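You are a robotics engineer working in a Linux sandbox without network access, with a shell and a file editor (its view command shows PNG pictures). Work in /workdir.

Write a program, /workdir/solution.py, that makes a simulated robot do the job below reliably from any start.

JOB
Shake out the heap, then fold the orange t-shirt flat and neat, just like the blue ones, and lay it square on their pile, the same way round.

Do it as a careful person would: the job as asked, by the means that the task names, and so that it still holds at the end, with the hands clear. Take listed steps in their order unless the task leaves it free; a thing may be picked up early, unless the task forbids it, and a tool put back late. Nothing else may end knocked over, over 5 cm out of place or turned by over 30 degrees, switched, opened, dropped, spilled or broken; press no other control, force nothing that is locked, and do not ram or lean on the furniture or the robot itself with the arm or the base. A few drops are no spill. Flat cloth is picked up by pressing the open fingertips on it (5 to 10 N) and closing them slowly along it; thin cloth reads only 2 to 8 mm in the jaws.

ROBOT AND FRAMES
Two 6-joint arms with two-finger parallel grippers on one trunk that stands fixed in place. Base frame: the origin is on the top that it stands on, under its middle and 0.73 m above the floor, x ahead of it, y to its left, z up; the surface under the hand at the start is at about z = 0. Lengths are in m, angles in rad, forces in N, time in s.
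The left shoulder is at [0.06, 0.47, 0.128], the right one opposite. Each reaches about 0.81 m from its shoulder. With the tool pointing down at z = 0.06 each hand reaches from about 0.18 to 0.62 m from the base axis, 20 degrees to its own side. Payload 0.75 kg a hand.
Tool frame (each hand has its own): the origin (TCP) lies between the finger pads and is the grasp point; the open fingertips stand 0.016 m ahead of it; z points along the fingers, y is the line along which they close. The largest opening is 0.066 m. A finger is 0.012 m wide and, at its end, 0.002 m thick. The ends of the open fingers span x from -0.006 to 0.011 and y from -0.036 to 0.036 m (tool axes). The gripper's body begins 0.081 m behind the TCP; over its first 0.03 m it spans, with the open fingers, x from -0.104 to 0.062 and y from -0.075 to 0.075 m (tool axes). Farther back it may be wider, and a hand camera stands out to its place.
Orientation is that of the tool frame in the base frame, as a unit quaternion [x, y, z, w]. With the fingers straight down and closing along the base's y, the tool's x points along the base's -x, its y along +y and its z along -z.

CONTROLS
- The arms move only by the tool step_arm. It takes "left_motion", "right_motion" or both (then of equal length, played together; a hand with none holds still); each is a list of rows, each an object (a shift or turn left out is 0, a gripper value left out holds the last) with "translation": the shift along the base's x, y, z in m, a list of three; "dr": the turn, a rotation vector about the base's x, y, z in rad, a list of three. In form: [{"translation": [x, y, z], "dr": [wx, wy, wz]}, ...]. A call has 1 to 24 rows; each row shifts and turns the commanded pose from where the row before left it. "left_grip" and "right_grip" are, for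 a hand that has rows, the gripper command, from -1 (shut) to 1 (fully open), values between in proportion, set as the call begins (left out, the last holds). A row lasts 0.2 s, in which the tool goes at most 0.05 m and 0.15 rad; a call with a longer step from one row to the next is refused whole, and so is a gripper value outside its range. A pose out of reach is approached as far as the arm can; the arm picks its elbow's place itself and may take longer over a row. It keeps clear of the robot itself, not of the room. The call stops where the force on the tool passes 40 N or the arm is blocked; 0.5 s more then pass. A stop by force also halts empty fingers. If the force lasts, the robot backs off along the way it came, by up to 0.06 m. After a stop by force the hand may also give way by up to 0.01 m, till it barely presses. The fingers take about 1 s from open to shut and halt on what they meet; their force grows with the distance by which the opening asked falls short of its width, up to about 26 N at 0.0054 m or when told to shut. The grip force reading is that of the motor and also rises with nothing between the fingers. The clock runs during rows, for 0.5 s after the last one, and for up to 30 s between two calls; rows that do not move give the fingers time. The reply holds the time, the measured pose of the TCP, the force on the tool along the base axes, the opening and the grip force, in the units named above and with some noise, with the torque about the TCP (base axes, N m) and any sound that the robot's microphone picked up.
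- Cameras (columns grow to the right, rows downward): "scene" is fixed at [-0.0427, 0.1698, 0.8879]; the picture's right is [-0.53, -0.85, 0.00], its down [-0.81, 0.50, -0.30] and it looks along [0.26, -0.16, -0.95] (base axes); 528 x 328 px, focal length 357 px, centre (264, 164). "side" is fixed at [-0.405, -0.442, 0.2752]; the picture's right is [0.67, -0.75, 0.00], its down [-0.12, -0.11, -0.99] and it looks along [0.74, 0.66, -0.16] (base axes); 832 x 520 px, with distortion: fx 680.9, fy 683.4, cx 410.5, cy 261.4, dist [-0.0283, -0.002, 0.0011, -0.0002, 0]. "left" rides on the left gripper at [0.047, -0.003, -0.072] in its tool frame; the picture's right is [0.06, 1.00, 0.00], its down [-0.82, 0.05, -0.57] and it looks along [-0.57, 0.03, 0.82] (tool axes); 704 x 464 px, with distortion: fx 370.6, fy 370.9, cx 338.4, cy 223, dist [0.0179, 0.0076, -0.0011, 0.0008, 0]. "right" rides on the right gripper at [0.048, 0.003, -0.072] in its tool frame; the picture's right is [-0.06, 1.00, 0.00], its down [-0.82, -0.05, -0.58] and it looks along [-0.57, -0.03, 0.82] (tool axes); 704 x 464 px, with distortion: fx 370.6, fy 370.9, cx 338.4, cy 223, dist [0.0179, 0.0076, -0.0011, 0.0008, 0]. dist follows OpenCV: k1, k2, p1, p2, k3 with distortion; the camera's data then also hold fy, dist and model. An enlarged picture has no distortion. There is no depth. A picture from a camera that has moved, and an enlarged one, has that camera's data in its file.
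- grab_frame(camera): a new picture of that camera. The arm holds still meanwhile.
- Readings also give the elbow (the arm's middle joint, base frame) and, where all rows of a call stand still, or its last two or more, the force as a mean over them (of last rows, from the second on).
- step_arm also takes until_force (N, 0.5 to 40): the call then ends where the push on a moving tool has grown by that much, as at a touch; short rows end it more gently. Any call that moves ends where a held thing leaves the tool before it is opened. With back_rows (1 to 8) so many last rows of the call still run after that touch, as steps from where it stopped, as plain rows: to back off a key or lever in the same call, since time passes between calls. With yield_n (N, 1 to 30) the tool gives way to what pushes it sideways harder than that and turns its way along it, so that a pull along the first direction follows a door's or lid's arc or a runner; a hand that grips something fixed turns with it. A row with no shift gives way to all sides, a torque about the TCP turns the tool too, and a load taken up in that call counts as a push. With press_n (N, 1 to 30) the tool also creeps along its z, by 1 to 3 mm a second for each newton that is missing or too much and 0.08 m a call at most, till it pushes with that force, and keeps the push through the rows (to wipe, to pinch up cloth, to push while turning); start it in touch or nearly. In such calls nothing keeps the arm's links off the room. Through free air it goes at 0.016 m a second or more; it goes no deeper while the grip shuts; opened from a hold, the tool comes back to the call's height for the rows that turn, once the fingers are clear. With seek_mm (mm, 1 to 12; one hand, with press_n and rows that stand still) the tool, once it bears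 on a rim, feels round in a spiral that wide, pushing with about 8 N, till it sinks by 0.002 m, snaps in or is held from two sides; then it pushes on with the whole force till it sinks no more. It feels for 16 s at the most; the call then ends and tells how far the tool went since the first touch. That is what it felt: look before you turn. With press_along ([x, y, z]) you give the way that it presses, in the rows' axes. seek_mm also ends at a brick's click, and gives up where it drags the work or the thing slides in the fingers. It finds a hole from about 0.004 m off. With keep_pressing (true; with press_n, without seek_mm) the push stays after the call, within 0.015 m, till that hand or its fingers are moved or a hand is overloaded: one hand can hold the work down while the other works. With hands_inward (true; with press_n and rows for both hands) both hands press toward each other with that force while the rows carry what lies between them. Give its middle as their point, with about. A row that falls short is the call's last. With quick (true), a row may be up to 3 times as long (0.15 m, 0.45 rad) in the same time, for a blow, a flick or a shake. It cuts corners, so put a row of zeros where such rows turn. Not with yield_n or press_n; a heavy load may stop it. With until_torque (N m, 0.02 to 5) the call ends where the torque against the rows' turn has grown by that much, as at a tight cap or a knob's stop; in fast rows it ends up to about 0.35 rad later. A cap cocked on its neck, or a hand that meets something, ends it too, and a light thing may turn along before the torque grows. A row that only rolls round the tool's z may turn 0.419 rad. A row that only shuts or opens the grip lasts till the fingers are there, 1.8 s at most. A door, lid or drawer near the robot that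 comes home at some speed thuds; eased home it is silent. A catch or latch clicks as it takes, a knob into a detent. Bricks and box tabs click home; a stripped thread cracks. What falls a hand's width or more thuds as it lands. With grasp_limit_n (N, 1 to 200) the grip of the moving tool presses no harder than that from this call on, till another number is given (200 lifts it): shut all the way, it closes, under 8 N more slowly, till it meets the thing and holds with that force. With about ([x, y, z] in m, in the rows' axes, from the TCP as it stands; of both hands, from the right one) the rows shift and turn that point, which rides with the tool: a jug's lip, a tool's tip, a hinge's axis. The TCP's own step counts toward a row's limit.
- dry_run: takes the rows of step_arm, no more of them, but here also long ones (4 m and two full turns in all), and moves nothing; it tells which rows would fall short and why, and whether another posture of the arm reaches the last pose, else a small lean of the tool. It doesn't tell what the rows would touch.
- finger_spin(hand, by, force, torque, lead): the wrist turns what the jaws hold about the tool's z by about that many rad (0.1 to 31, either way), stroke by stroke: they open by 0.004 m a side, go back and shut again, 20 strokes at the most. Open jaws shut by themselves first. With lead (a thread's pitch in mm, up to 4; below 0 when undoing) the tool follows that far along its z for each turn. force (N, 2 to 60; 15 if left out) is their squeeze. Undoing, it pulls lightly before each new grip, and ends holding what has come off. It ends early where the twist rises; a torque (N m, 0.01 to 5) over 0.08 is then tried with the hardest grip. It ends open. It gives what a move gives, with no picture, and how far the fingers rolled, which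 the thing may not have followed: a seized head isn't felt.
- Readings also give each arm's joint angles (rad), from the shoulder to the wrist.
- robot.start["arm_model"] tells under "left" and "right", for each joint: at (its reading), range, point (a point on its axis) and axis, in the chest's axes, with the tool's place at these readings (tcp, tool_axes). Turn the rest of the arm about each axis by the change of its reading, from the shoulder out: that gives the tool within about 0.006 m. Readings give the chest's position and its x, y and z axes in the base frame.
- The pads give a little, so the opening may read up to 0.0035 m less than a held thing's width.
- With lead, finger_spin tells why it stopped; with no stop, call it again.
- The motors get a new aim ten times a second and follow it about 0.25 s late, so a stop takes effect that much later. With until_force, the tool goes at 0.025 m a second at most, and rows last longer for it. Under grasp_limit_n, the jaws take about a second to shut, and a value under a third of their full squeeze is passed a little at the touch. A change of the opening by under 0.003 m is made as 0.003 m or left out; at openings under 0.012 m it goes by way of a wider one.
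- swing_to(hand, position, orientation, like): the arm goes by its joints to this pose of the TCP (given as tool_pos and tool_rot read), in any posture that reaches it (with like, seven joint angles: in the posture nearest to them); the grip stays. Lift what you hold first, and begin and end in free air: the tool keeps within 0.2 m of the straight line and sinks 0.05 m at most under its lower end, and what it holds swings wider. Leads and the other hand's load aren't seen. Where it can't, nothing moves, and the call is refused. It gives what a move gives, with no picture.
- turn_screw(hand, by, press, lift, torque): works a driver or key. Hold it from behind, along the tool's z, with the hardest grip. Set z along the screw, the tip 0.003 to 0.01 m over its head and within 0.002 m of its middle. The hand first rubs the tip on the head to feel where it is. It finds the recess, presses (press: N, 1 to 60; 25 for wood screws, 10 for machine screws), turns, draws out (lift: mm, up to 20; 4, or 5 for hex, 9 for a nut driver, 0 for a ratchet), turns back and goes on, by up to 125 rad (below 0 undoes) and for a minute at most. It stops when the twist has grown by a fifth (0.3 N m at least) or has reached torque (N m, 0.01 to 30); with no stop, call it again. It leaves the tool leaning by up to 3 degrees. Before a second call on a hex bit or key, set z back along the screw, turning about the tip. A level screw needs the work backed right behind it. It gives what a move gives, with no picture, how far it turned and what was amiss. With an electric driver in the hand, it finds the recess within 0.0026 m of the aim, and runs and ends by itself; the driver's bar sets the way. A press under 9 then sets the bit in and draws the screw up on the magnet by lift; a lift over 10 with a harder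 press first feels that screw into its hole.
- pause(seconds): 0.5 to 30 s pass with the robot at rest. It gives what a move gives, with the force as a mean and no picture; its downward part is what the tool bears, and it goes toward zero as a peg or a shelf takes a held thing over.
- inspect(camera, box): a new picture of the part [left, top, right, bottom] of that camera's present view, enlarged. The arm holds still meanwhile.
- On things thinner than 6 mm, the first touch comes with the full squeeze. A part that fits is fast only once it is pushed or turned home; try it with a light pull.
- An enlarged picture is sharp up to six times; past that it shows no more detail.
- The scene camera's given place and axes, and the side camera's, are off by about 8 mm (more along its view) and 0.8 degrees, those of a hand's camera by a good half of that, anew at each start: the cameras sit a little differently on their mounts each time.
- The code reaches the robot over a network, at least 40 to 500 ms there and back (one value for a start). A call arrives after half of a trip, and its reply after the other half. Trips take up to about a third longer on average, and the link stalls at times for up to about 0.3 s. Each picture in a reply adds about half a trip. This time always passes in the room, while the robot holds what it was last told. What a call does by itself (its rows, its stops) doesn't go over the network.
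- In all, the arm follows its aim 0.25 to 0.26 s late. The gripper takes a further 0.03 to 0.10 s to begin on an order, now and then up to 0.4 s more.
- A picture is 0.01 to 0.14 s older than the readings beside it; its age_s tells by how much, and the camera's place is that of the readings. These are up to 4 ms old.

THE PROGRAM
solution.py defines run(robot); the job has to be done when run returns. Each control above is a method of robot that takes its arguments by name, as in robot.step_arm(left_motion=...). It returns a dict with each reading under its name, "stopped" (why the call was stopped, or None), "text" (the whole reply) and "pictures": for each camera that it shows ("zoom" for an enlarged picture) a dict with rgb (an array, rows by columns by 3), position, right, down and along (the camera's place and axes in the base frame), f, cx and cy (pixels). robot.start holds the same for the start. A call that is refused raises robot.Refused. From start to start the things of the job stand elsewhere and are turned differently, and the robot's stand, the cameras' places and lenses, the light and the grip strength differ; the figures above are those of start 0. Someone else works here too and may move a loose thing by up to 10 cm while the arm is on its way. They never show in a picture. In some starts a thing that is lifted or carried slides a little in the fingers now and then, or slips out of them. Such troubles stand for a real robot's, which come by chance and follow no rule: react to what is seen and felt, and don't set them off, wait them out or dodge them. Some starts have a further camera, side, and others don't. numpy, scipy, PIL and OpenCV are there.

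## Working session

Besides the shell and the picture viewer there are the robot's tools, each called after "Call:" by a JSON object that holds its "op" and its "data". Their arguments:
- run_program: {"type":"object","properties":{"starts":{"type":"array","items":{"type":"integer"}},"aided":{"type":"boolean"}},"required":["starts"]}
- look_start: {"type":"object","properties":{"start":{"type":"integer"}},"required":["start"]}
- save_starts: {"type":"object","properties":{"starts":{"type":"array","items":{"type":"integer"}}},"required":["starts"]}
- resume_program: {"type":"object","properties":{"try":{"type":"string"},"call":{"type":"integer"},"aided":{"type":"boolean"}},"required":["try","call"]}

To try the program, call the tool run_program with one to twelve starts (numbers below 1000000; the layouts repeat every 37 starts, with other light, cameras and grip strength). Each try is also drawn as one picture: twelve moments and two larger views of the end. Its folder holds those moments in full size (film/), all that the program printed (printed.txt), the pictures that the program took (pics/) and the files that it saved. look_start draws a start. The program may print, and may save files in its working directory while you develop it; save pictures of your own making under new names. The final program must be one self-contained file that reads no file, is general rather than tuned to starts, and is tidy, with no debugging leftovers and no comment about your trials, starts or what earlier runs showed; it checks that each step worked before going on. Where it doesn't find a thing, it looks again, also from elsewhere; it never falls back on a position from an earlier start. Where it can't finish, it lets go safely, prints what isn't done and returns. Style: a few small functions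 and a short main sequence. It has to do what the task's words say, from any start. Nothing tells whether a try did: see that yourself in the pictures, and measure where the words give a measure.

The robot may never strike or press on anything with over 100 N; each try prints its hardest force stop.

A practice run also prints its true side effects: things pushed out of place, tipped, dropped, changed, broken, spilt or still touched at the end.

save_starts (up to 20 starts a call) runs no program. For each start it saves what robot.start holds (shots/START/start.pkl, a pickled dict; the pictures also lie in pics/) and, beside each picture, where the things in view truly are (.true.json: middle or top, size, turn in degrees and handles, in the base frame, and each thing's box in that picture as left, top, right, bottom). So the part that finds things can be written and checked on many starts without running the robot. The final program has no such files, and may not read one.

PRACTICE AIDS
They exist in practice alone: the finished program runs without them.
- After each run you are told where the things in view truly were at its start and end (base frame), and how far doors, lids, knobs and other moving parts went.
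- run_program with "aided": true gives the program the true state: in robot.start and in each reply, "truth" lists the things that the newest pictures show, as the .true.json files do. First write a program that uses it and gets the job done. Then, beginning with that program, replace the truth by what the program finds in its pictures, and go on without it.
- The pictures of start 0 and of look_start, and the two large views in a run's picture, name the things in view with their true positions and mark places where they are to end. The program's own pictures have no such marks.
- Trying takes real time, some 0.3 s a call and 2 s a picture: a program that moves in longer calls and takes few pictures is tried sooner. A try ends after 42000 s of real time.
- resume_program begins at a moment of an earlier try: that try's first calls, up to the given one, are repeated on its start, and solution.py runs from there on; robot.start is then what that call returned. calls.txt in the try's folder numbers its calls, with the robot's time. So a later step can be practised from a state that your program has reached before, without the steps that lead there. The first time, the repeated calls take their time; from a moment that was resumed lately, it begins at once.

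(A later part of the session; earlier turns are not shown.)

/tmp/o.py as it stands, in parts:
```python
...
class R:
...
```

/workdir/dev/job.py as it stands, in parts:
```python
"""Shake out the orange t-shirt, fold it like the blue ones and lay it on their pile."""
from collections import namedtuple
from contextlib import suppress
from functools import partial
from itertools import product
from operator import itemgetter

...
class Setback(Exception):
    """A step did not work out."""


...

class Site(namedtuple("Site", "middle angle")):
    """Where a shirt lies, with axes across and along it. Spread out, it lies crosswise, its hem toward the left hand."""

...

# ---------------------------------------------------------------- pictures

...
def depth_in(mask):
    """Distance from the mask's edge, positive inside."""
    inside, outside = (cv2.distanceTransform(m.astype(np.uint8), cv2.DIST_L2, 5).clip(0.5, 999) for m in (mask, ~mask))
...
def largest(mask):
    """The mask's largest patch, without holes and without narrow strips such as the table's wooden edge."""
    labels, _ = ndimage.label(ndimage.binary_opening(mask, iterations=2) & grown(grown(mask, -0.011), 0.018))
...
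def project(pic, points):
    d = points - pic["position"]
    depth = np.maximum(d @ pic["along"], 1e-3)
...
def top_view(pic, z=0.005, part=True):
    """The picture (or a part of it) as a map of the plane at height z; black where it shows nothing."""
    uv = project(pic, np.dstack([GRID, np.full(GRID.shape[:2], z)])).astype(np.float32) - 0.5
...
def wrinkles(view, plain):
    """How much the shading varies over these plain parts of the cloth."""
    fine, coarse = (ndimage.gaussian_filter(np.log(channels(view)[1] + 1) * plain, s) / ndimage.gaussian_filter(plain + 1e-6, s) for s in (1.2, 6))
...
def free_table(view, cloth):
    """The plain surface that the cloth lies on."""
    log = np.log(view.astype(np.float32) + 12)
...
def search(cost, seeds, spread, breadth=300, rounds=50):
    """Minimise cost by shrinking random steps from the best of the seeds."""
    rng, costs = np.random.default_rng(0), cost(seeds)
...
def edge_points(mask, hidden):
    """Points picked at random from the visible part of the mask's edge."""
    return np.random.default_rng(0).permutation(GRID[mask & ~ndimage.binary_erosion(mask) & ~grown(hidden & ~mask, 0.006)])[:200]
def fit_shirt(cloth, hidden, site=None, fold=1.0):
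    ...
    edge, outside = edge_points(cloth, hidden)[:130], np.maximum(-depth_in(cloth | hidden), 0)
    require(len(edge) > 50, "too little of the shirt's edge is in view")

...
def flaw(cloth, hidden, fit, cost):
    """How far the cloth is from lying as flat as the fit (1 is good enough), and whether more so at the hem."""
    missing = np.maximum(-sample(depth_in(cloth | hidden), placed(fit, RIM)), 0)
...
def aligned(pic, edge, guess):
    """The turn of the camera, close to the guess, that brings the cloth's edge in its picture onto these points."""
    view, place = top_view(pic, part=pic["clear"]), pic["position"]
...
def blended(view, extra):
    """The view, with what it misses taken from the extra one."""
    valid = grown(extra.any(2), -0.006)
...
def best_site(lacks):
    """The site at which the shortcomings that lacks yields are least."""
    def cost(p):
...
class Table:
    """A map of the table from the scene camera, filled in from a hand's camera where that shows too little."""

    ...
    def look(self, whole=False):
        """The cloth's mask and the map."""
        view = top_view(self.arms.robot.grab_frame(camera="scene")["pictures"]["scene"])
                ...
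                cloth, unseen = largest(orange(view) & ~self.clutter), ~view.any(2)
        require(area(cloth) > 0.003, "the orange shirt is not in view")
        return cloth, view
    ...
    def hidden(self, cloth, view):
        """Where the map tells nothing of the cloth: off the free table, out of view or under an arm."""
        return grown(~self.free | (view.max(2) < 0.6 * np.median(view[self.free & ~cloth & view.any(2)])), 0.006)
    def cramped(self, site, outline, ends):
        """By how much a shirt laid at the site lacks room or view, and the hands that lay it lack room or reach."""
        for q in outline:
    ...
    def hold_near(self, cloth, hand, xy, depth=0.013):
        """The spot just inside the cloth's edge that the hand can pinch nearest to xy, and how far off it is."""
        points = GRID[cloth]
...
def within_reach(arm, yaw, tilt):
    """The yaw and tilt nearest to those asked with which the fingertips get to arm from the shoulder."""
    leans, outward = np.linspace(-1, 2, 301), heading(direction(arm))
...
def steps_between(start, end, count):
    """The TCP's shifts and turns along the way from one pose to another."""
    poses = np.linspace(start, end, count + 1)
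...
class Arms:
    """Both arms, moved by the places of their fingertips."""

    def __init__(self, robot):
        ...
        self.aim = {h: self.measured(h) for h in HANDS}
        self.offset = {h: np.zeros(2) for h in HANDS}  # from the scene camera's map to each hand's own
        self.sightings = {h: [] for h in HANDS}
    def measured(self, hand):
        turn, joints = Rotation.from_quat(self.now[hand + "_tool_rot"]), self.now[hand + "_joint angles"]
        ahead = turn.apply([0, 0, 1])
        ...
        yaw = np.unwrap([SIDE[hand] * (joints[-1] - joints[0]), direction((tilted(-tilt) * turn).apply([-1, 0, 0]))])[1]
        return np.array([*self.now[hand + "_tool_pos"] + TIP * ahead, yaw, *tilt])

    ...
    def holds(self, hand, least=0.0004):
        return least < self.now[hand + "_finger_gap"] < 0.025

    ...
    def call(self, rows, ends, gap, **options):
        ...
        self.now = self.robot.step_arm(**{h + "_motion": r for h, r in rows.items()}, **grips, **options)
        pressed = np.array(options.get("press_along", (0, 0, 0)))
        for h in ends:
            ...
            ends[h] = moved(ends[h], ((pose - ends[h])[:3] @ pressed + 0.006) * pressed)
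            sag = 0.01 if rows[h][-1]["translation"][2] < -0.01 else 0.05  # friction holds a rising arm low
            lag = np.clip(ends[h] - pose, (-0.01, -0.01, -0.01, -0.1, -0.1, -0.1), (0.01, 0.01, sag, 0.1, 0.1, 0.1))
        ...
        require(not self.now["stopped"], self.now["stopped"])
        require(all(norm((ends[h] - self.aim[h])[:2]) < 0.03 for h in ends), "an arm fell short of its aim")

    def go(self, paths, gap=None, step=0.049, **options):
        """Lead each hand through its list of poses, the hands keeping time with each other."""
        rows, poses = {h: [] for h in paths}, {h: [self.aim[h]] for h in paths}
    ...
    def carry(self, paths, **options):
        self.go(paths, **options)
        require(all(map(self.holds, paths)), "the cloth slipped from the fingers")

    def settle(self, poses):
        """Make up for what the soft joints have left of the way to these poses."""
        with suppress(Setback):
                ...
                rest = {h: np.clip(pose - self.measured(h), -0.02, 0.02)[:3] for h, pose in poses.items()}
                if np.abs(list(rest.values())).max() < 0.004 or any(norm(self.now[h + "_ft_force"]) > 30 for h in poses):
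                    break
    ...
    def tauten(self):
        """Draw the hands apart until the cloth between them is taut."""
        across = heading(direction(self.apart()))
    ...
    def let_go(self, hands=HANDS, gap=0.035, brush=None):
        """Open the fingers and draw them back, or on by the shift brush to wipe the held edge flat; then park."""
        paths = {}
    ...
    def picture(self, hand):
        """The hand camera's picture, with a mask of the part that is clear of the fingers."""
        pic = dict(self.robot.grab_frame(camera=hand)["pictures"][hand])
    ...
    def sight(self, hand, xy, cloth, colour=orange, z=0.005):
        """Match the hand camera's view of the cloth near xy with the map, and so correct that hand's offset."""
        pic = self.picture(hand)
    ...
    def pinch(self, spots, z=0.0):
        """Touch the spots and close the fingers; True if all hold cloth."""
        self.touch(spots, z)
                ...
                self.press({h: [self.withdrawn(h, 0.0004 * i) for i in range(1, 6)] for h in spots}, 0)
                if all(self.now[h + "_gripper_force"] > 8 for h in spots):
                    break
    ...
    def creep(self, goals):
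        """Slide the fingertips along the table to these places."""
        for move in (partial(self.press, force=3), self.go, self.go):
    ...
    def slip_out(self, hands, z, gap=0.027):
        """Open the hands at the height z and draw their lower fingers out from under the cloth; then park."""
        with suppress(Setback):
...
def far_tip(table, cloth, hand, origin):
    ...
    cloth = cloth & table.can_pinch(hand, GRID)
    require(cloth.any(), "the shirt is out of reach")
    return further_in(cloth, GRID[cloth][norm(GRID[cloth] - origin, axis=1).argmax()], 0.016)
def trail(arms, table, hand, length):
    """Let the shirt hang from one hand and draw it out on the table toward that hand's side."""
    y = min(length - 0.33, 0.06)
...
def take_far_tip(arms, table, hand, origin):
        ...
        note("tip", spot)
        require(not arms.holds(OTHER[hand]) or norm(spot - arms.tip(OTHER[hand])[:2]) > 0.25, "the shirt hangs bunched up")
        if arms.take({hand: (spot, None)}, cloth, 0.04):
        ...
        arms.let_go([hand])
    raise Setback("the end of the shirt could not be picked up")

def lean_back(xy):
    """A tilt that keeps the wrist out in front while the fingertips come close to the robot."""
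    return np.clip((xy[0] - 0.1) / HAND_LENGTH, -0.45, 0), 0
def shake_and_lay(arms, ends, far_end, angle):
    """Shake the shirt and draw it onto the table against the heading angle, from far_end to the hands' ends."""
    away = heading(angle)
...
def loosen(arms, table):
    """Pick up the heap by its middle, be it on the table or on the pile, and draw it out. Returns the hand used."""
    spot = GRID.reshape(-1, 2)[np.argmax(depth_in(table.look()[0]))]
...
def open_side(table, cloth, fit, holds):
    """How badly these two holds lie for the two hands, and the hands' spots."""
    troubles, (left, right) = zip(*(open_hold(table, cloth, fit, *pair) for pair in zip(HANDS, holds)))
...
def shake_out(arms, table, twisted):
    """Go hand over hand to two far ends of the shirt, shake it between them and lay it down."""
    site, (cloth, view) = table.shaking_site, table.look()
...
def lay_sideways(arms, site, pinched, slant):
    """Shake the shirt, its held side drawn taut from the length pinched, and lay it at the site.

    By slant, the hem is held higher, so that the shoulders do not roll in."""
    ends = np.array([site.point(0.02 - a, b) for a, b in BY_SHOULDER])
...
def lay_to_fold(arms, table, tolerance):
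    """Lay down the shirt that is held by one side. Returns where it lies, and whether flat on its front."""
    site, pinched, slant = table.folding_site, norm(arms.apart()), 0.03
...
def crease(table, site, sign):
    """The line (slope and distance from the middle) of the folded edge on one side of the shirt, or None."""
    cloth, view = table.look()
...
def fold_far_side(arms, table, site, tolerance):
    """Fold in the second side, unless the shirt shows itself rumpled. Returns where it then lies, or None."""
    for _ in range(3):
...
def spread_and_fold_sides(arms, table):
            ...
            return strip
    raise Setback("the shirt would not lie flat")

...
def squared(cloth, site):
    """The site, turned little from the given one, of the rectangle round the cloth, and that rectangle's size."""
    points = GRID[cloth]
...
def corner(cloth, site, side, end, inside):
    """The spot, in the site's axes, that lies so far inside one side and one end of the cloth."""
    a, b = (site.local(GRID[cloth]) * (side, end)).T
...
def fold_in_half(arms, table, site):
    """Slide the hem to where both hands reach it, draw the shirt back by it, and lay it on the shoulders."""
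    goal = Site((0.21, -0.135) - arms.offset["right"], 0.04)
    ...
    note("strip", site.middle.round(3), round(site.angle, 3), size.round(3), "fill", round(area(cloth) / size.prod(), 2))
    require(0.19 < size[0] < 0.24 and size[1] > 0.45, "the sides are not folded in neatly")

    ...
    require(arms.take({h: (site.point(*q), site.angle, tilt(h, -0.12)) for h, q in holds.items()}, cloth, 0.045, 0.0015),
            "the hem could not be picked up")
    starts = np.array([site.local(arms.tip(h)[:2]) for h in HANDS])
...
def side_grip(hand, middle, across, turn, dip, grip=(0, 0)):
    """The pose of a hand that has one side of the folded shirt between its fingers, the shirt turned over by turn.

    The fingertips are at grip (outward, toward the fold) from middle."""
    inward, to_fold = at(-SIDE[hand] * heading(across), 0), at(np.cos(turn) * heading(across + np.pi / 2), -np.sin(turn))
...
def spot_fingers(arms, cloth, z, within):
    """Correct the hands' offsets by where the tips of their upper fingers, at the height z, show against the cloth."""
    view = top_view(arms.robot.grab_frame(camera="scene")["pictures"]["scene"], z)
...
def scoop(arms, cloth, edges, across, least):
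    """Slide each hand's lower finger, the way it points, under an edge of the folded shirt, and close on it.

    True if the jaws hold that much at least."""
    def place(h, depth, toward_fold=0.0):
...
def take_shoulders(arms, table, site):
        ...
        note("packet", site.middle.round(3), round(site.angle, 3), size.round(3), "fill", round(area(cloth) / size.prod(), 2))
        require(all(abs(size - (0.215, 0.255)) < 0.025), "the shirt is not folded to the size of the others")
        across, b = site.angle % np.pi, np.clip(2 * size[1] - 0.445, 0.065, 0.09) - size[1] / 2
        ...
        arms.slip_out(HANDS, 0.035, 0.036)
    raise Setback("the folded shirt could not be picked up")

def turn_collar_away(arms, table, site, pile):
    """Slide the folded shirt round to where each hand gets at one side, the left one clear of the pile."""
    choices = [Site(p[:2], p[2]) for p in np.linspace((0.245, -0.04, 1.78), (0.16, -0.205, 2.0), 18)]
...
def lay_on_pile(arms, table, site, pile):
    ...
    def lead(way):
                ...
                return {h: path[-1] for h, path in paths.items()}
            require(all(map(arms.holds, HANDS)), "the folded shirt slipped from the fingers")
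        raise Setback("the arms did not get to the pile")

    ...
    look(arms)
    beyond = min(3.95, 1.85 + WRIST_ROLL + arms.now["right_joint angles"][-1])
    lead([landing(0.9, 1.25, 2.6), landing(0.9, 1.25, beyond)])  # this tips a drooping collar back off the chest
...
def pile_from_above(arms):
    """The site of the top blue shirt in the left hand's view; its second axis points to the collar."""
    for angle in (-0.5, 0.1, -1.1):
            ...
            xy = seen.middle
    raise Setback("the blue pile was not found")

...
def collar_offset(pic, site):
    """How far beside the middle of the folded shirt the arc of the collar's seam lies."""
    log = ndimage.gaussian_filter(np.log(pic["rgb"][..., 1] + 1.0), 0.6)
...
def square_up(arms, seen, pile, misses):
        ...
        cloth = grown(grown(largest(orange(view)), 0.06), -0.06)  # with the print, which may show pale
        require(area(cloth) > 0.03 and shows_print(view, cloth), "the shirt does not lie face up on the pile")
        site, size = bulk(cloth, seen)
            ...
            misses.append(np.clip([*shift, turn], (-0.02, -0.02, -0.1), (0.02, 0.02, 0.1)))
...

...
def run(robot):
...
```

```bash
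cd /workdir && cp dev/job.py dev/job_v23.py && cat > dev/final.py <<'E'
"""Shake out the orange t-shirt, fold it like the blue ones and lay it on their pile.

The shirt is shaken out and turned over until it lies flat on its front. Its sides are folded in and its hem is laid on
its shoulders. Both hands then lift it by the shoulders, which brings its front up, and draw it onto the pile. Each step
is checked by camera or by the jaws' opening; after a setback the shirt is shaken out anew.
"""
from collections import namedtuple
from contextlib import suppress
from functools import partial
from itertools import product
from operator import itemgetter

import cv2
import numpy as np
from numpy.linalg import norm
from scipy import ndimage, stats
from scipy.spatial.transform import Rotation

LAST_ATTEMPT, LAST_SHAKE = 1500, 1900  # times after which these are no longer begun

# The robot.
HANDS = ("left", "right")
OTHER = {"left": "right", "right": "left"}
SIDE = {"left": 1.0, "right": -1.0}
SHOULDER = {h: np.array([0.06, 0.47 * SIDE[h], 0.128]) for h in HANDS}
LIMB, HAND_LENGTH, TIP, FULL_GAP = 0.303, 0.216, 0.016, 0.066
FARTHEST, WRIST_REACH, WRIST_BEND, WRIST_ROLL = 0.803, 0.58, (0.18, 2.0), 2.8
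PAST_POLE = 0.075  # the least x of a hand that reaches across, for its forearm to clear the camera's pole
STRAY = {"left": 0.012, "right": 0.025}  # how far a sighting may be off the usual; the left hand works beside the pile
SKEW = {"left": 0.65, "right": -0.12}  # of the hands that carry the folded shirt
STEEP, LEVEL = 0.57, 0.17  # their fingers' dip on the table and above it

# Pictures are resampled onto this map of the table.
CELL = 0.002
GRID = np.stack(np.meshgrid(np.arange(0.9, -0.2, -CELL), np.arange(0.6, -0.5, -CELL), indexing="ij"), -1)

# The flat shirt, as (across, toward the hem) from its middle.
HALF = np.array([(0.03, -0.222), (0.058, -0.236), (0.16, -0.191), (0.268, -0.128), (0.215, -0.031),
                 (0.173, -0.041), (0.173, 0.236)])
OUTLINE = np.vstack([HALF, HALF[::-1] * (-1, 1)])
BY_SHOULDER = np.array([(0.16, 0.22), (0.165, -0.175)])  # holds on a hem corner and that side's shoulder
BY_SLEEVE = np.array([(0.16, 0.22), (0.246, -0.122)])
SLEEVE_TOP = np.array([0.225, -0.138])
NEAR_CREASE, FAR_CREASE = 0.093, 0.101

# The folded shirts, as (across, toward the collar) from their middle.
FOLDED = np.array([(0.06, 0.109), (0.1, 0.094), (0.101, -0.05), (0.095, -0.115)])  # one side, from collar to fold
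PILE_SIZE = np.array([0.206, 0.228])
PILE_TOP, ON_PILE = 0.053, 0.068  # the pile's height without and with the orange shirt


class Setback(Exception):
    """A step did not work out."""


def require(condition, complaint):
    if not condition:
        raise Setback(complaint)


# ---------------------------------------------------------------- geometry

def at(xy, z):
    return np.array([xy[0], xy[1], z])


def direction(v):
    return np.arctan2(v[1], v[0])


def heading(angle):
    return np.stack([np.cos(angle), np.sin(angle)], -1)


def turned(points, angle):
    return points[..., :1] * heading(angle) + points[..., 1:] * heading(angle + np.pi / 2)


def reach(hand, xy):
    return norm(xy - SHOULDER[hand][:2], axis=-1)


def along(polygon, step):
    return np.vstack([np.linspace(p, q, 1 + int(norm(q - p) / step), endpoint=False)
                      for p, q in zip(polygon, np.roll(polygon, -1, 0))])


class Site(namedtuple("Site", "middle angle")):
    """Where a shirt lies, with axes across and along it. Spread out, it lies crosswise, its hem to the left."""

    def point(self, across, lengthwise):
        return self.middle + turned(np.array([across, lengthwise]), self.angle)

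    def local(self, xy):
        return turned(xy - self.middle, -self.angle)

    def distance(self):
        return np.sum(self.middle * heading(self.angle), -1)


# ---------------------------------------------------------------- pictures

def cells(points):
    return np.rint((GRID[0, 0] - points) / CELL).astype(np.int32)


def sample(field, points):
    i = np.clip(cells(points), 0, np.array(field.shape) - 1)
    return field[i[..., 0], i[..., 1]]


def filled(polygon):
    return cv2.fillPoly(np.zeros(GRID.shape[:2], np.uint8), [cells(polygon)[:, ::-1].copy()], 1) > 0


def disc(middle, radius):
    return norm(GRID - middle, axis=2) < radius


def depth_in(mask):
    """Distance from the mask's edge, positive inside."""
    inside, outside = (cv2.distanceTransform(m.astype(np.uint8), cv2.DIST_L2, 5).clip(0.5, 999) for m in (mask, ~mask))
    return (inside - outside) * CELL


def grown(mask, by):
    return depth_in(mask) > -by


def area(mask):
    return mask.sum() * CELL ** 2


def largest(mask):
    """The mask's largest patch, without holes and without narrow strips such as the table's wooden edge."""
    labels, _ = ndimage.label(ndimage.binary_opening(mask, iterations=2) & grown(grown(mask, -0.011), 0.018))
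    return ndimage.binary_fill_holes(labels == 1 + np.argmax(np.bincount(labels.ravel(), minlength=2)[1:]))


def further_in(mask, xy, by):
    points = GRID[mask]
    distances = norm(points - xy, axis=1)
    return xy + by * heading(direction(points[distances < distances.min() + 0.05].mean(0) - xy))


def project(pic, points):
    d = points - pic["position"]
    depth = np.maximum(d @ pic["along"], 1e-3)
    x, y = d @ pic["right"] / depth, d @ pic["down"] / depth
    k1, k2 = pic.get("dist", (0, 0))[:2]
    r = np.minimum(x * x + y * y, 4)
    k = 1 + r * (k1 + r * k2)
    return np.stack([pic["cx"] + pic["f"] * x * k, pic["cy"] + pic.get("fy", pic["f"]) * y * k], -1)


def top_view(pic, z=0.005, part=True):
    """The picture (or a part of it) as a map of the plane at height z; black where it shows nothing."""
    uv = project(pic, np.insert(GRID, 2, z, -1)).astype(np.float32) - 0.5
    return cv2.remap(np.maximum(pic["rgb"], 1) * part, uv[..., 0], uv[..., 1], cv2.INTER_LINEAR)


def channels(view):
    return cv2.GaussianBlur(view.astype(np.float32), (0, 0), 0.7).transpose(2, 0, 1)


def orange(view):
    r, g, b = channels(view)
    return (r > 0.98 * g) & (r > np.where(r > 245, 1.5, 1.7) * b) & (r > 35)


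def blue(view):
    r, g, b = channels(view)
    return (b > 1.45 * r) & (b > 1.17 * g) & (b > 20)


def chest_print(view, cloth):
    r, g, _ = channels(view)
    return (g > 0.72 * r) & (g > 1.2 * np.median(g[cloth])) & (r > 0.85 * np.median(r[cloth])) & grown(cloth, -0.01)


def shows_print(view, cloth):
    return area(chest_print(view, cloth)) > 4e-4


def wrinkles(view, plain):
    """How much the shading varies over these plain parts of the cloth."""
    shade = np.log(channels(view)[1] + 1) * plain
    fine, coarse = (ndimage.gaussian_filter(shade, s) / ndimage.gaussian_filter(plain + 1e-6, s) for s in (1.2, 6))
    return np.std((fine - coarse)[plain])


def free_table(view, cloth):
    """The plain surface that the cloth lies on."""
    log = np.log(view.astype(np.float32) + 12)
    slope = np.max([ndimage.gaussian_gradient_magnitude(log[..., c], 1.5) for c in range(3)], 0)
    plain = ((slope < 0.03) | grown(cloth, 0.022)) & view.any(2)
    labels, _ = ndimage.label(ndimage.binary_opening(plain, iterations=4))
    return grown(grown(labels == np.bincount(labels[cloth]).argmax(), 0.012), -0.006)


# ---------------------------------------------------------------- the shirt's outline
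# A fit is (x, y, turn, fold normal, fold distance, stretch): the flat shirt, folded over along at most one line.

MAP_MIDDLE = GRID.mean((0, 1))
PATTERN = depth_in(filled(OUTLINE + MAP_MIDDLE))
RIM = along(OUTLINE, 0.03)


def past_fold(fit, q):
    """How far the shirt's points q lie beyond the fit's fold, and the fold's normal."""
    normal = heading(fit[..., 3:4])
    return q[..., :1] * normal[..., :1] + q[..., 1:] * normal[..., 1:] - fit[..., None, 4:5], normal


def stretch(fit):
    return 1 + np.clip(fit[..., None, 5:], 0, 0.04) * (0, 1)


def placed(fit, q):
    """Where the shirt's points q lie on the table."""
    q = q * stretch(fit)
    d, normal = past_fold(fit, q)
    return turned(q - 2 * np.maximum(d, 0) * normal, fit[..., 2:3]) + fit[..., None, :2]


def fit_depth(fit, points):
    """How far these points of the table lie inside the fit's outline."""
    q = turned(points - fit[..., None, :2], -fit[..., 2:3])
    d, normal = past_fold(fit, q)
    layers = (sample(PATTERN, layer / stretch(fit) + MAP_MIDDLE) for layer in (q, q - 2 * d * normal))
    return np.minimum(-d[..., 0], np.maximum(*layers))


def search(cost, seeds, spread, breadth, rounds=50):
    """Minimise cost by shrinking random steps from the best of the seeds."""
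    rng, costs = np.random.default_rng(0), cost(seeds)
    for keep, scale in zip(np.geomspace(breadth, 6, rounds).astype(int), np.geomspace(1, 0.05, rounds)):
        seeds, costs = seeds[np.argsort(costs)[:keep]], np.sort(costs)[:keep]
        others = seeds + rng.normal(size=(max(3, breadth // keep), *seeds.shape)) * spread * scale
        seeds, costs = np.vstack([seeds[None], others]), np.vstack([costs, cost(others)])
        seeds, costs = seeds[costs.argmin(0), np.arange(costs.shape[1])], costs.min(0)
    return seeds[costs.argmin()], costs.min()


def misfit(*distances):
    return sum(np.log1p((d / 0.008) ** 2).mean(-1) for d in distances)


def edge_points(mask, hidden):
    """Points picked at random from the visible part of the mask's edge."""
    edge = mask & ~ndimage.binary_erosion(mask) & ~grown(hidden & ~mask, 0.006)
    return np.random.default_rng(0).permutation(GRID[edge])[:200]


def fit_shirt(cloth, hidden, site=None, fold=1.0):
    """The best fit to the cloth's silhouette, and its error.

    Given a site, it is that of a shirt lying about there, its near side folded at the distance fold."""
    edge, outside = edge_points(cloth, hidden)[:130], np.maximum(-depth_in(cloth | hidden), 0)
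    require(len(edge) > 50, "too little of the shirt's edge is in view")

    def cost(fit):
        return misfit(fit_depth(fit, edge), sample(outside, placed(fit, RIM)))

    def at_site(flip):
        seeds = [[*site.middle, site.angle + flip + t, np.pi - flip, fold, 0.015] for t in np.linspace(-0.4, 0.4, 61)]
        return search(cost, np.array(seeds), [0.02, 0.02, 0.08, 0.06, 0.012, 0.01], 60)
    if site:
        (fit, error), (_, if_reversed) = at_site(0), at_site(np.pi)
        return fit, error if error < if_reversed + 0.3 else np.inf
    low, high = [-0.04, -0.04, 0, 0, 0, 0], [0.04, 0.04, 2 * np.pi, 2 * np.pi, 0.55, 0]
    seeds = np.random.default_rng(0).uniform(low, high, (12000, 6))
    seeds[:, 4] **= 2
    seeds[:, :2] += GRID[cloth].mean(0) - placed(seeds, 0.75 * RIM).mean(1)
    return search(cost, seeds, [0.02, 0.02, 0.15, 0.2, 0.025, 0], 700)


def flaw(cloth, hidden, fit, error):
    """How far the cloth is from lying as flat as the fit (1 is good enough), and whether more so at the hem."""
    missing = np.maximum(-sample(depth_in(cloth | hidden), placed(fit, RIM)), 0)
    shares = missing / np.where(RIM[:, 1] > 0, 0.024, 0.014)
    return max(error / 0.5, shares[abs(RIM[:, 0]) < 0.13].max()), missing @ np.sign(RIM[:, 1] - 0.03) > 0


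def squared(cloth, site):
    """The site, turned little from the given one, of the rectangle round the cloth, and that rectangle's size."""
    points = GRID[cloth]
    site = min((site._replace(angle=site.angle + turn) for turn in np.arange(-0.78, 0.79, 0.01)),
               key=lambda s: np.ptp(np.percentile(s.local(points[::3]), (1, 99), axis=0), axis=0).prod())
    low, high = np.percentile(site.local(points), (0, 100), axis=0)
    return site._replace(middle=site.point(*(low + high) / 2)), high - low + CELL


def bulk(cloth, site):
    """As squared, but leaving aside what sticks out."""
    site, _ = squared(cloth, site)
    low, high = np.percentile(site.local(GRID[cloth]), (4, 96), axis=0)
    return site._replace(middle=site.point(*(low + high) / 2)), (high - low) / 0.92


def corner(cloth, site, side, end, inside):
    """The spot, in the site's axes, that lies so far inside one side and one end of the cloth."""
    a, b = (site.local(GRID[cloth]) * (side, end)).T
    line = np.percentile(a[abs(np.percentile(b, 97) - 0.03 - b) < 0.015], 98) + 0.004 - inside[0]
    return np.array([line, np.percentile(b[abs(line - a) < 0.008], 99) + 0.002 - inside[1]]) * (side, end)


# ---------------------------------------------------------------- the table

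def aligned(pic, edge, guess):
    """The turn of the camera, close to the guess, that brings the cloth's edge in its picture onto these points."""
    view, place = top_view(pic, part=pic["clear"]), pic["position"]
    rays = np.insert(edge, 2, 0.005, -1) - place
    depth = depth_in(orange(view))

    def shown(turn):
        d = rays - np.cross(turn[..., None, :], rays)
        return place[:2] + d[..., :2] * rays[:, 2:] / d[..., 2:]

    def cost(turn):
        return misfit(sample(depth, shown(turn))) + 30 * np.sum((turn - guess) ** 2, -1)
    rays = rays[sample(depth_in(view.any(2)), shown(guess)) > 0.03]
    if len(rays) < 15:
        return guess
    return search(cost, guess + np.random.default_rng(0).normal(0, 0.04, (1500, 3)), 0.015, 60, 25)[0]


def blended(view, extra):
    """The view, with what it misses taken from the extra one."""
    valid = grown(extra.any(2), -0.006)
    both = valid & view.any(2)
    weight = np.where(valid, np.clip(depth_in(view.any(2)) / 0.03, 0, 1), 1)[..., None]
    return weight * view + (1 - weight) * extra * np.median(view[both] / np.maximum(extra[both], 1), 0)


def best_site(lacks):
    """The site at which the shortcomings that lacks yields are least."""
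    def cost(p):
        return np.sum(np.maximum(list(lacks(Site(p[..., :2], p[..., 2]))), 0) ** 2, 0) + 1e-3 * p[..., 2] ** 2
    seeds = np.random.default_rng(0).uniform([0.1, -0.2, -0.8], [0.4, 0.2, 0.8], (2000, 3))
    best, _ = search(cost, seeds, [0.01, 0.01, 0.05], 40, 20)
    return Site(best[:2], best[2])


class Table:
    """A map of the table from the scene camera, filled in from a hand's camera where that shows too little."""

    def __init__(self, arms):
        self.arms, self.turns, self.clutter = arms, {h: np.zeros(3) for h in HANDS}, GRID[..., 0] < -0.03
        heap, view = self.look(whole=True)
        self.clutter = grown(orange(view) & ~grown(heap, 0.016), 0.004)
        self.seen = depth_in(view.any(2))
        self.free = free_table(view, heap)
        from_pile = -depth_in(blue(view) & ~grown(self.free, -0.01)) - 0.012
        from_robot = [norm(GRID, axis=2) - 0.05] + [reach(h, GRID) - 0.11 for h in HANDS]
        self.room = np.min([depth_in(self.free | (self.seen < 0.012)), from_pile, *from_robot], 0)
        self.shaking_site, self.folding_site = best_site(self.lacks_to_shake), best_site(self.lacks_to_fold)
        self.lane = np.clip(self.shaking_site.middle[0] - 0.02, 0.17, 0.21)  # the x at which the shirt is drawn out

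    def look(self, whole=False):
        """The cloth's mask and the map."""
        view = top_view(self.arms.frame("scene"))
        cloth, unseen = largest(orange(view) & ~self.clutter), ~view.any(2)
        wanted = grown(cloth, 0.01) | (whole or area(cloth) < 0.003) & disc((0.22, 0), 0.22)
        for hand in HANDS:
            if area(wanted & unseen & (SIDE[hand] * GRID[..., 1] > 0)) > 0.0004 and not self.arms.holds(hand):
                view = blended(view, self.from_above(hand, edge_points(cloth, unseen)))
                cloth, unseen = largest(orange(view) & ~self.clutter), ~view.any(2)
        require(area(cloth) > 0.003, "the orange shirt is not in view")
        return cloth, view

    def from_above(self, hand, edge):
        """The map from that hand's camera, lined up on this edge of the cloth."""
        arms, side = self.arms, SIDE[hand]
        lookout = arms.pose(hand, (0.34, 0.31 * side) - arms.offset[hand], 0.5, -3.1 * side, (0.68, -0.3 * side))
        with suppress(Setback):
            arms.go({hand: [lookout]}, FULL_GAP, 0.1)
        pic = arms.picture(hand)
        arms.go({hand: [arms.parked(hand)]}, step=0.1)
        self.turns[hand] = aligned(pic, edge, self.turns[hand])
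        for axis in ("right", "down", "along"):
            pic[axis] = Rotation.from_rotvec(self.turns[hand]).apply(pic[axis])
        return top_view(pic, part=pic["clear"])

    def hidden(self, cloth, view):
        """Where the map tells nothing of the cloth: off the free table, out of view or under an arm."""
        return grown(~self.free | (view.max(2) < 0.6 * np.median(view[self.free & ~cloth & view.any(2)])), 0.006)

    def cramped(self, site, outline, ends):
        """By how much a shirt laid at the site lacks room or view, and the hands that lay it lack room or reach."""
        for q in outline:
            yield from (0.3 * (0.03 - sample(field, site.point(*q))) for field in (self.room, self.seen))
        for hand, (a, b) in ends:
            run_up, end = site.point(0.34, b), site.point(a, b)
            yield from (4 * (0.2 - reach(hand, end)), 4 * (0.15 - norm(end, axis=-1)), 0.4 * (0.05 - end[..., 0]),
                        0.5 * (reach(hand, run_up) - 0.66))

    def lacks_to_shake(self, site):
        outline = along(np.array([(-0.13, -0.27), (0.19, -0.1), (0.19, 0.1), (-0.13, 0.27)]), 0.06)
        yield from self.cramped(site, outline, [(h, (-0.11, 0.24 * SIDE[h])) for h in HANDS])
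        yield from (9 * (0.18 - site.distance()), 0.2 * (site.distance() - 0.22))
        for hand in HANDS:
            sleeve = site.point(0.18, -0.03 * SIDE[hand])
            yield from (2 * (0.04 - sample(self.room, sleeve)), 2 * (reach(hand, sleeve) - 0.66))

    def lacks_to_fold(self, site):
        yield from self.cramped(site, RIM[RIM[:, 0] > -0.18][::2], zip(HANDS, (0.02, 0) + BY_SLEEVE * (-1, 1)))
        yield from self.cramped(site, [], [("right", (0.02, 0) + BY_SHOULDER[1] * (-1, 1))])
        for hand, q in zip(HANDS, BY_SLEEVE):
            yield from (4 * (0.035 - sample(self.room, site.point(*q))), reach(hand, site.point(*q)) - 0.56)
        yield from (3 * (reach("left", site.point(0.1, -0.18)) - 0.69),
                    3 * (reach("right", site.point(0.08, 0.22)) - 0.72), 9 * (0.2 - site.distance()))

    def can_pinch(self, hand, xy):
        own = xy + self.arms.offset[hand]
        clear = (norm(own, axis=-1) > 0.115) & ((SIDE[hand] * own[..., 1] > 0) | (own[..., 0] > PAST_POLE + 0.01))
        return clear & (sample(self.room, xy) > 0.03) & (abs(reach(hand, own) - 0.445) < 0.275)

    def hold_near(self, cloth, hand, xy):
        """The spot just inside the cloth's edge that the hand can pinch nearest to xy, and how far off it is."""
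        points = GRID[cloth]
        misses = norm(points - xy, axis=1) + 2 * abs(depth_in(cloth)[cloth] - 0.013) + ~self.can_pinch(hand, points)
        return points[misses.argmin()], misses.min()


# ---------------------------------------------------------------- the arms
# A pose is (x, y, z, yaw, tilt x, tilt y): the fingertips' place, the heading across which they close,
# and the way and angle by which the fingers lean from straight down. A spot is (place, yaw) or (place, yaw, tilt).

def tilted(tilt):
    return Rotation.from_rotvec(tilt @ np.array([(0, -1, 0), (1, 0, 0)]))


def fingers(tilt):
    return tilted(tilt).apply([0, 0, -1])


def moved(pose, by):
    return pose + np.pad(by, (0, 6 - len(by)))


def within_reach(arm, yaw, tilt):
    """The yaw and tilt nearest to those asked with which the fingertips get to arm from the shoulder."""
    leans, outward = np.linspace(-1, 2, 301), heading(direction(arm))
    sideways = tilt - np.dot(tilt, outward) * outward
    tilts = tilt - np.clip((norm(arm) - 0.72) / 0.05, 0, 1) * sideways + leans[:, None] * outward
    wrists = arm - HAND_LENGTH * fingers(tilts)
    span = norm(wrists, axis=1)
    slopes = np.arccos(wrists[:, 2] / span) + np.arccos(np.minimum(span / (2 * LIMB), 1))
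    bends = np.pi - np.sum(tilts * heading(direction(wrists.T)), 1) - slopes
    i = np.argmin(np.maximum(span - WRIST_REACH, 0) + abs(bends - np.clip(bends, *WRIST_BEND)) + 0.055 * abs(leans))
    _, elbow_axis, forearm = Rotation.from_euler("ZY", [direction(wrists[i]), slopes[i]]).as_matrix().T
    wrist_axis = tilted(-tilts[i]).apply(np.cross(forearm, fingers(tilts[i])) + 0.1 * elbow_axis)
    unrolled = direction([wrist_axis[1], -wrist_axis[0]])
    return unrolled if yaw is None else np.clip(yaw, unrolled - WRIST_ROLL, unrolled + WRIST_ROLL), *tilts[i]


def reachable(hand, pose):
    return np.array([*pose[:3], *within_reach(pose[:3] - SHOULDER[hand], pose[3], pose[4:])])


def steps_between(start, end, count):
    """The TCP's shifts and turns along the way from one pose to another."""
    poses = np.linspace(start, end, count + 1)
    turns = tilted(poses[:, 4:]) * Rotation.from_rotvec(poses[:, 3:4] * (0, 0, 1))
    return np.diff(poses[:, :3] - TIP * fingers(poses[:, 4:]), axis=0), (turns[1:] * turns[:-1].inv()).as_rotvec()


class Arms:
    """Both arms, moved by the places of their fingertips."""

    def __init__(self, robot):
        self.robot, self.now = robot, robot.start
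        self.aim = {h: self.measured(h) for h in HANDS}
        self.offset = {h: np.zeros(2) for h in HANDS}  # from the scene camera's map to each hand's own
        self.sightings = {h: [] for h in HANDS}

    # What is read and seen.

    def measured(self, hand):
        turn, joints = Rotation.from_quat(self.now[hand + "_tool_rot"]), self.now[hand + "_joint angles"]
        ahead = turn.apply([0, 0, 1])
        tilt = np.arctan2(norm(ahead[:2]), -ahead[2]) * heading(direction(ahead))
        yaw = np.unwrap([SIDE[hand] * (joints[-1] - joints[0]), direction((tilted(-tilt) * turn).apply([-1, 0, 0]))])[1]
        return np.array([*self.now[hand + "_tool_pos"] + TIP * ahead, yaw, *tilt])

    def tip(self, hand):
        return self.measured(hand)[:3] - at(self.offset[hand], 0)

    def apart(self):
        return (self.tip("left") - self.tip("right"))[:2]

    def between(self):
        return (self.tip("left") + self.tip("right")) / 2

    def holds(self, hand, least=0.0004):
        return least < self.now[hand + "_finger_gap"] < 0.025

    def frame(self, camera):
        return self.robot.grab_frame(camera=camera)["pictures"][camera]

    def picture(self, hand):
        """The hand camera's picture, with a mask of the part that is clear of the fingers."""
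        pic = self.frame(hand)
        u, v = project(pic, self.measured(hand)[:3])
        rows, columns = np.indices(pic["rgb"].shape[:2])[..., None]
        between = (5 * self.now[hand + "_finger_gap"] - 0.06) * pic["f"] + 0.3 * np.maximum(rows - v, 0)
        return {**pic, "clear": (rows < v - 0.11 * pic["f"]) | (abs(columns - u) < between)}

    def sight(self, hand, xy, cloth, colour=orange, z=0.005):
        """Match the hand camera's view of the cloth near xy with the map, and so correct that hand's offset."""
        pic, offset = self.picture(hand), self.offset[hand]
        found = colour(top_view(pic, z))
        known = grown(top_view(pic, z, pic["clear"]).any(2), -0.003) & disc(xy + offset, 0.08)
        if found[known].sum() < 60:
            return
        steps = np.arange(-0.04, 0.041, CELL)
        shifts = np.stack(np.meshgrid(steps, steps), -1).reshape(-1, 2)
        wrong = (sample(cloth, GRID[known][::3] - offset - shifts[:, None]) != found[known][::3]).mean(1)
        best = np.argmin(wrong + 30 * np.sum(shifts ** 2, 1))
        slant = (xy + offset - pic["position"][:2]) / (pic["position"][2] - z)  # seen aslant, raised cloth seems farther
        doubt = np.clip(norm(slant) - 0.7, 0, 1) * (shifts[best] @ slant) / (slant @ slant)
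        if wrong[best] < 0.2:
            self.offset[hand] = np.clip(offset + shifts[best] - doubt * slant, -0.05, 0.05)

    def sight_warily(self, hand, xy, cloth):
        """Sight, but keep to the usual offset where the new one strays, as it does on cloth draped over something."""
        self.sight(hand, xy, cloth)
        self.sightings[hand].append(self.offset[hand])
        usual = np.median(self.sightings[hand], 0)
        if norm(self.offset[hand] - usual) > STRAY[hand]:
            self.offset[hand] = usual

    # Poses.

    def pose(self, hand, xy, z, yaw=None, tilt=(0, 0)):
        tip = at(xy + self.offset[hand], z)
        if SIDE[hand] * tip[1] < 0:
            tip[0] = max(tip[0], PAST_POLE)
        return np.array([*tip, *within_reach(tip - SHOULDER[hand], yaw, tilt)])

    def over(self, hand, spot, z, back=0.0):
        xy, yaw, *tilt = spot
        pose = self.pose(hand, xy, z, yaw, *tilt)
        if reach(hand, xy + self.offset[hand]) > 0.59:  # only fingers that close across their lean both meet the table
            level = self.pose(hand, xy, z)[3]
            pose = self.pose(hand, xy, z, level + np.pi * np.fix((pose[3] - level) / 2.2), *tilt)
        return reachable(hand, moved(pose, -back * fingers(pose[4:])))

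    def withdrawn(self, hand, by):
        return moved(self.aim[hand], -by * fingers(self.aim[hand][4:]))

    def shifted(self, hand, by):
        return reachable(hand, moved(self.aim[hand], by))

    def parked(self, hand):
        return self.pose(hand, (0.29, 0.42 * SIDE[hand]), 0.18)

    # Moves.

    def call(self, rows, ends, gap, **options):
        """Play the rows, which lead to the poses ends, and keep track of the poses that the arms then aim at."""
        grips = {} if gap is None else {h + "_grip": 2 * gap / FULL_GAP - 1 for h in rows}
        self.now = self.robot.step_arm(**{h + "_motion": r for h, r in rows.items()}, **grips, **options)
        pressed = np.array(options.get("press_along", (0, 0, 0)))
        for h in ends:
            pose = self.measured(h)
            ends[h] = moved(ends[h], ((pose - ends[h])[:3] @ pressed + 0.006) * pressed)
            sag = 0.01 if rows[h][-1]["translation"][2] < -0.01 else 0.05  # friction holds a rising arm low
            lag = np.clip(ends[h] - pose, (-0.01, -0.01, -0.01, -0.1, -0.1, -0.1), (0.01, 0.01, sag, 0.1, 0.1, 0.1))
            self.aim[h] = pose if self.now["stopped"] else pose + lag
        require(not self.now["stopped"], self.now["stopped"])
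        require(all(norm((ends[h] - self.aim[h])[:2]) < 0.03 for h in ends), "an arm fell short of its aim")

    def go(self, paths, gap=None, step=0.049, **options):
        """Lead each hand through its list of poses, the hands keeping time with each other."""
        rows, poses = {h: [] for h in paths}, {h: [self.aim[h]] for h in paths}
        for i in range(max(map(len, paths.values()))):
            legs = {h: (poses[h][-1], path[min(i, len(path) - 1)]) for h, path in paths.items()}
            longest = 8 * norm([steps_between(*leg, 8) for leg in legs.values()], axis=3).max((0, 2))
            count = 1 + int(max(longest / (step, max(0.145, 3 * step))))
            for h, leg in legs.items():
                rows[h] += [{"translation": d.tolist(), "dr": w.tolist()} for d, w in zip(*steps_between(*leg, count))]
                poses[h] += list(np.linspace(*leg, count + 1)[1:])
        if step > 0.05:
            options["quick"] = True
        for i in range(0, max(map(len, rows.values())), 24):
            self.call({h: rows[h][i:i + 24] for h in paths}, {h: poses[h][:i + 25][-1] for h in paths}, gap, **options)

    def insist(self, paths, *how):
        """Go; where a stretched or hemmed-in arm cuts the move short, repeat its last legs."""
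        for rest in (0, -2):
            with suppress(Setback):
                return self.go({h: path[rest:] for h, path in paths.items()}, *how)
        self.go({h: [self.shifted(h, (0, 0, 0.03)), path[-1]] for h, path in paths.items()}, *how)

    def carry(self, paths, **options):
        self.go(paths, **options)
        require(all(map(self.holds, paths)), "the cloth slipped from the fingers")

    def settle(self, poses):
        """Make up for what the soft joints have left of the way to these poses."""
        with suppress(Setback):
            for _ in range(4):
                rest = {h: np.clip(pose - self.measured(h), -0.02, 0.02)[:3] for h, pose in poses.items()}
                strained = any(norm(self.now[h + "_ft_force"]) > 30 for h in poses)
                if strained or np.abs(list(rest.values())).max() < 0.004:
                    break
                self.go({h: 2 * [moved(self.aim[h], rest[h])] for h in poses})

    def hover(self, spots, gap, z=0.0):
        self.go({h: [self.over(h, s, z + up, 0.05) for up in (0.07, 0.025)] for h, s in spots.items()}, gap, 0.07)

    def press(self, paths, gap=None, step=0.049, force=6):
        self.go(paths, gap, step, press_n=force, press_along=[0, 0, -1])

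    def touch(self, spots, z=0.0):
        """Press the open fingertips on the spots."""
        for slack in (0.0, 0.01):
            low = {h: z + slack + np.interp(reach(h, s[0]), (0.55, 0.72), (0.004, 0.022)) for h, s in spots.items()}
            down = {h: [self.over(h, s, low[h] + up) for up in [0.012] + 6 * [0]] for h, s in spots.items()}
            with suppress(Setback):
                self.go({h: [self.over(h, s, low[h] + 0.03)] for h, s in spots.items()})
                return self.press(down)

    def creep(self, goals):
        """Slide the fingertips along the table to these places."""
        for move in (partial(self.press, force=3), self.go, self.go):
            paths = {h: [self.shifted(h, at(xy + self.offset[h] - self.aim[h][:2], 0.002))] for h, xy in goals.items()}
            with suppress(Setback):
                return move(paths, step=0.0035)

    # Holding cloth.

    def pinch(self, spots, z=0.0):
        """Touch the spots and close the fingers; True if all hold cloth."""
        self.touch(spots, z)
        for _ in range(2):
            with suppress(Setback):
                self.press({h: [self.withdrawn(h, 0.0004 * i) for i in range(1, 6)] for h in spots}, 0)
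                if all(self.now[h + "_gripper_force"] > 8 for h in spots):
                    break
        return all(map(self.holds, spots))

    def take(self, spots, cloth, gap=0.036, least=0.001):
        """Pinch the cloth at each hand's spot, and again where the jaws hold less than least. True if that works."""
        for _ in range(3):
            self.hover(spots, gap)
            for h, spot in spots.items():
                self.sight_warily(h, spot[0], cloth)
            self.pinch(spots)
            spots = {h: (further_in(cloth, s[0], 0.004), *s[1:]) for h, s in spots.items() if not self.holds(h, least)}
            if not spots:
                return True
            self.go({h: [self.withdrawn(h, by) for by in (0.005, 0.012)] for h in spots}, gap)
        return False

    def tauten(self):
        """Draw the hands apart until the cloth between them is taut."""
        across = heading(direction(self.apart()))
        with suppress(Setback):
            self.go({h: [moved(self.aim[h], 0.01 * SIDE[h] * across)] for h in HANDS})
            self.go({"left": 20 * [self.aim["left"]]}, press_n=5, press_along=at(across, 0).tolist())

    def let_go(self, hands=HANDS, gap=0.035, brush=None):
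        """Open the fingers and draw them back, or on by the shift brush to wipe the held edge flat; then park."""
        paths = {}
        for h in hands:
            back = -fingers(self.aim[h][4:])
            clear = 0.04 * back if brush is None else at(brush, 0.012)
            way = 0.001 * back, 0.002 * back, clear / 2, clear, clear + 0.01 * back + (0, 0, 0.06)
            paths[h] = [self.shifted(h, by) for by in way] + [self.parked(h)]
        self.insist(paths, gap, 0.09)

    def slip_out(self, hands, z, gap=0.027):
        """Open the hands at the height z and draw their lower fingers out from under the cloth; then park."""
        def drawn(h, by, up):
            return self.shifted(h, at(-by * heading(direction(self.aim[h][4:])), up))
        with suppress(Setback):
            self.go({h: 2 * [drawn(h, 0, z - self.aim[h][2])] for h in hands})
        way = (0, 0.001), (0, 0.002), (0, 0.003), (0.075, 0.028)
        self.insist({h: [drawn(h, by, up) for by, up in way] for h in hands}, gap, 0.02)
        self.let_go(hands, gap)

    def start_over(self):
        """Park the empty hands; bring what the others hold to the middle of the table and let it go."""
        def to_middle(h):
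            lifted = self.shifted(h, (0, 0, max(0, 0.3 - self.aim[h][2])))
            return [lifted] + [self.pose(h, (0.22, 0.14 * SIDE[h]), z) for z in (0.4, 0.12)]
        full, empty = ([h for h in HANDS if self.holds(h) == state] for state in (True, False))
        if empty:
            with suppress(Setback):
                self.let_go(empty)
        if full:
            with suppress(Setback):
                self.go({h: to_middle(h) for h in full})
            with suppress(Setback):
                self.let_go(full)


# ---------------------------------------------------------------- shaking out

def trail(arms, table, hand, length):
    """Let the shirt hang from one hand and draw it out on the table toward that hand's side."""
    top = min(length - 0.33, 0.06)
    end = 0.2 - length if length < 0.5 else -0.33
    way = (-0.08, 0.3), (top, length + 0.03), (top - 0.05, length - 0.05), (-0.2, 0.15), (end, 0.13)
    path = [arms.pose(hand, (table.lane + 0.04 * (y < -0.3), -y * SIDE[hand]), z) for y, z in way]
    arms.carry({hand: path}, step=0.07)


def loosen(arms, table):
    """Pick up the heap by its middle, be it on the table or on the pile, and draw it out. Returns the hand used."""
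    xy = GRID.reshape(-1, 2)[np.argmax(depth_in(table.look()[0]))]
    on_table = sample(table.free, xy)
    if not on_table:
        camera = arms.robot.start["pictures"]["scene"]["position"]
        xy = xy + (camera[:2] - xy) * (PILE_TOP + 0.02) / camera[2]
    hand = "right" if on_table and reach("right", xy) < 0.7 else min(HANDS, key=lambda h: reach(h, xy))
    for z in (0.05, 0) if on_table else (0.062, 0.056):
        arms.hover({hand: (xy, None)}, 0.04, z)
        if arms.pinch({hand: (xy, None)}, z):
            break
    arms.carry({hand: [arms.shifted(hand, (0, 0, 0.22))]})
    trail(arms, table, hand, 0.38)
    arms.let_go([hand])
    return hand


def take_far_tip(arms, table, hand, origin):
    """Pinch that end of the cloth which is farthest from origin."""
    for _ in range(3):
        cloth, _ = table.look()
        part = cloth & table.can_pinch(hand, GRID)
        require(part.any(), "the shirt is out of reach")
        xy = further_in(part, GRID[part][norm(GRID[part] - origin, axis=1).argmax()], 0.016)
        if arms.holds(OTHER[hand]):
            require(norm(xy - arms.tip(OTHER[hand])[:2]) > 0.25, "the shirt hangs bunched up")
        if arms.take({hand: (xy, None)}, cloth, 0.04):
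            return
        arms.let_go([hand])
    raise Setback("the end of the shirt could not be picked up")


def open_hold(table, cloth, fit, hand, hold):
    """How badly this hold on the flat shirt lies for the hand (1 is too bad), and the place to pinch for it."""
    (d,), (normal,) = past_fold(fit, hold[None])
    doubled = abs(d.item()) * (sample(PATTERN, hold - 2 * d * normal + MAP_MIDDLE) > -0.01)
    buried = abs(sample(depth_in(cloth), placed(fit, RIM[norm(RIM - hold, axis=1) < 0.06]))).mean()
    xy, miss = table.hold_near(cloth, hand, placed(fit, hold[None])[0])
    return 5 * (doubled + buried + miss) + 1.5 * max(0, reach(hand, xy) - 0.55), xy


def take_known_end(arms, table, cloth, view, twisted):
    """Pinch an end by which shaking brings the hem to the left hand. Returns the hand used, or None.

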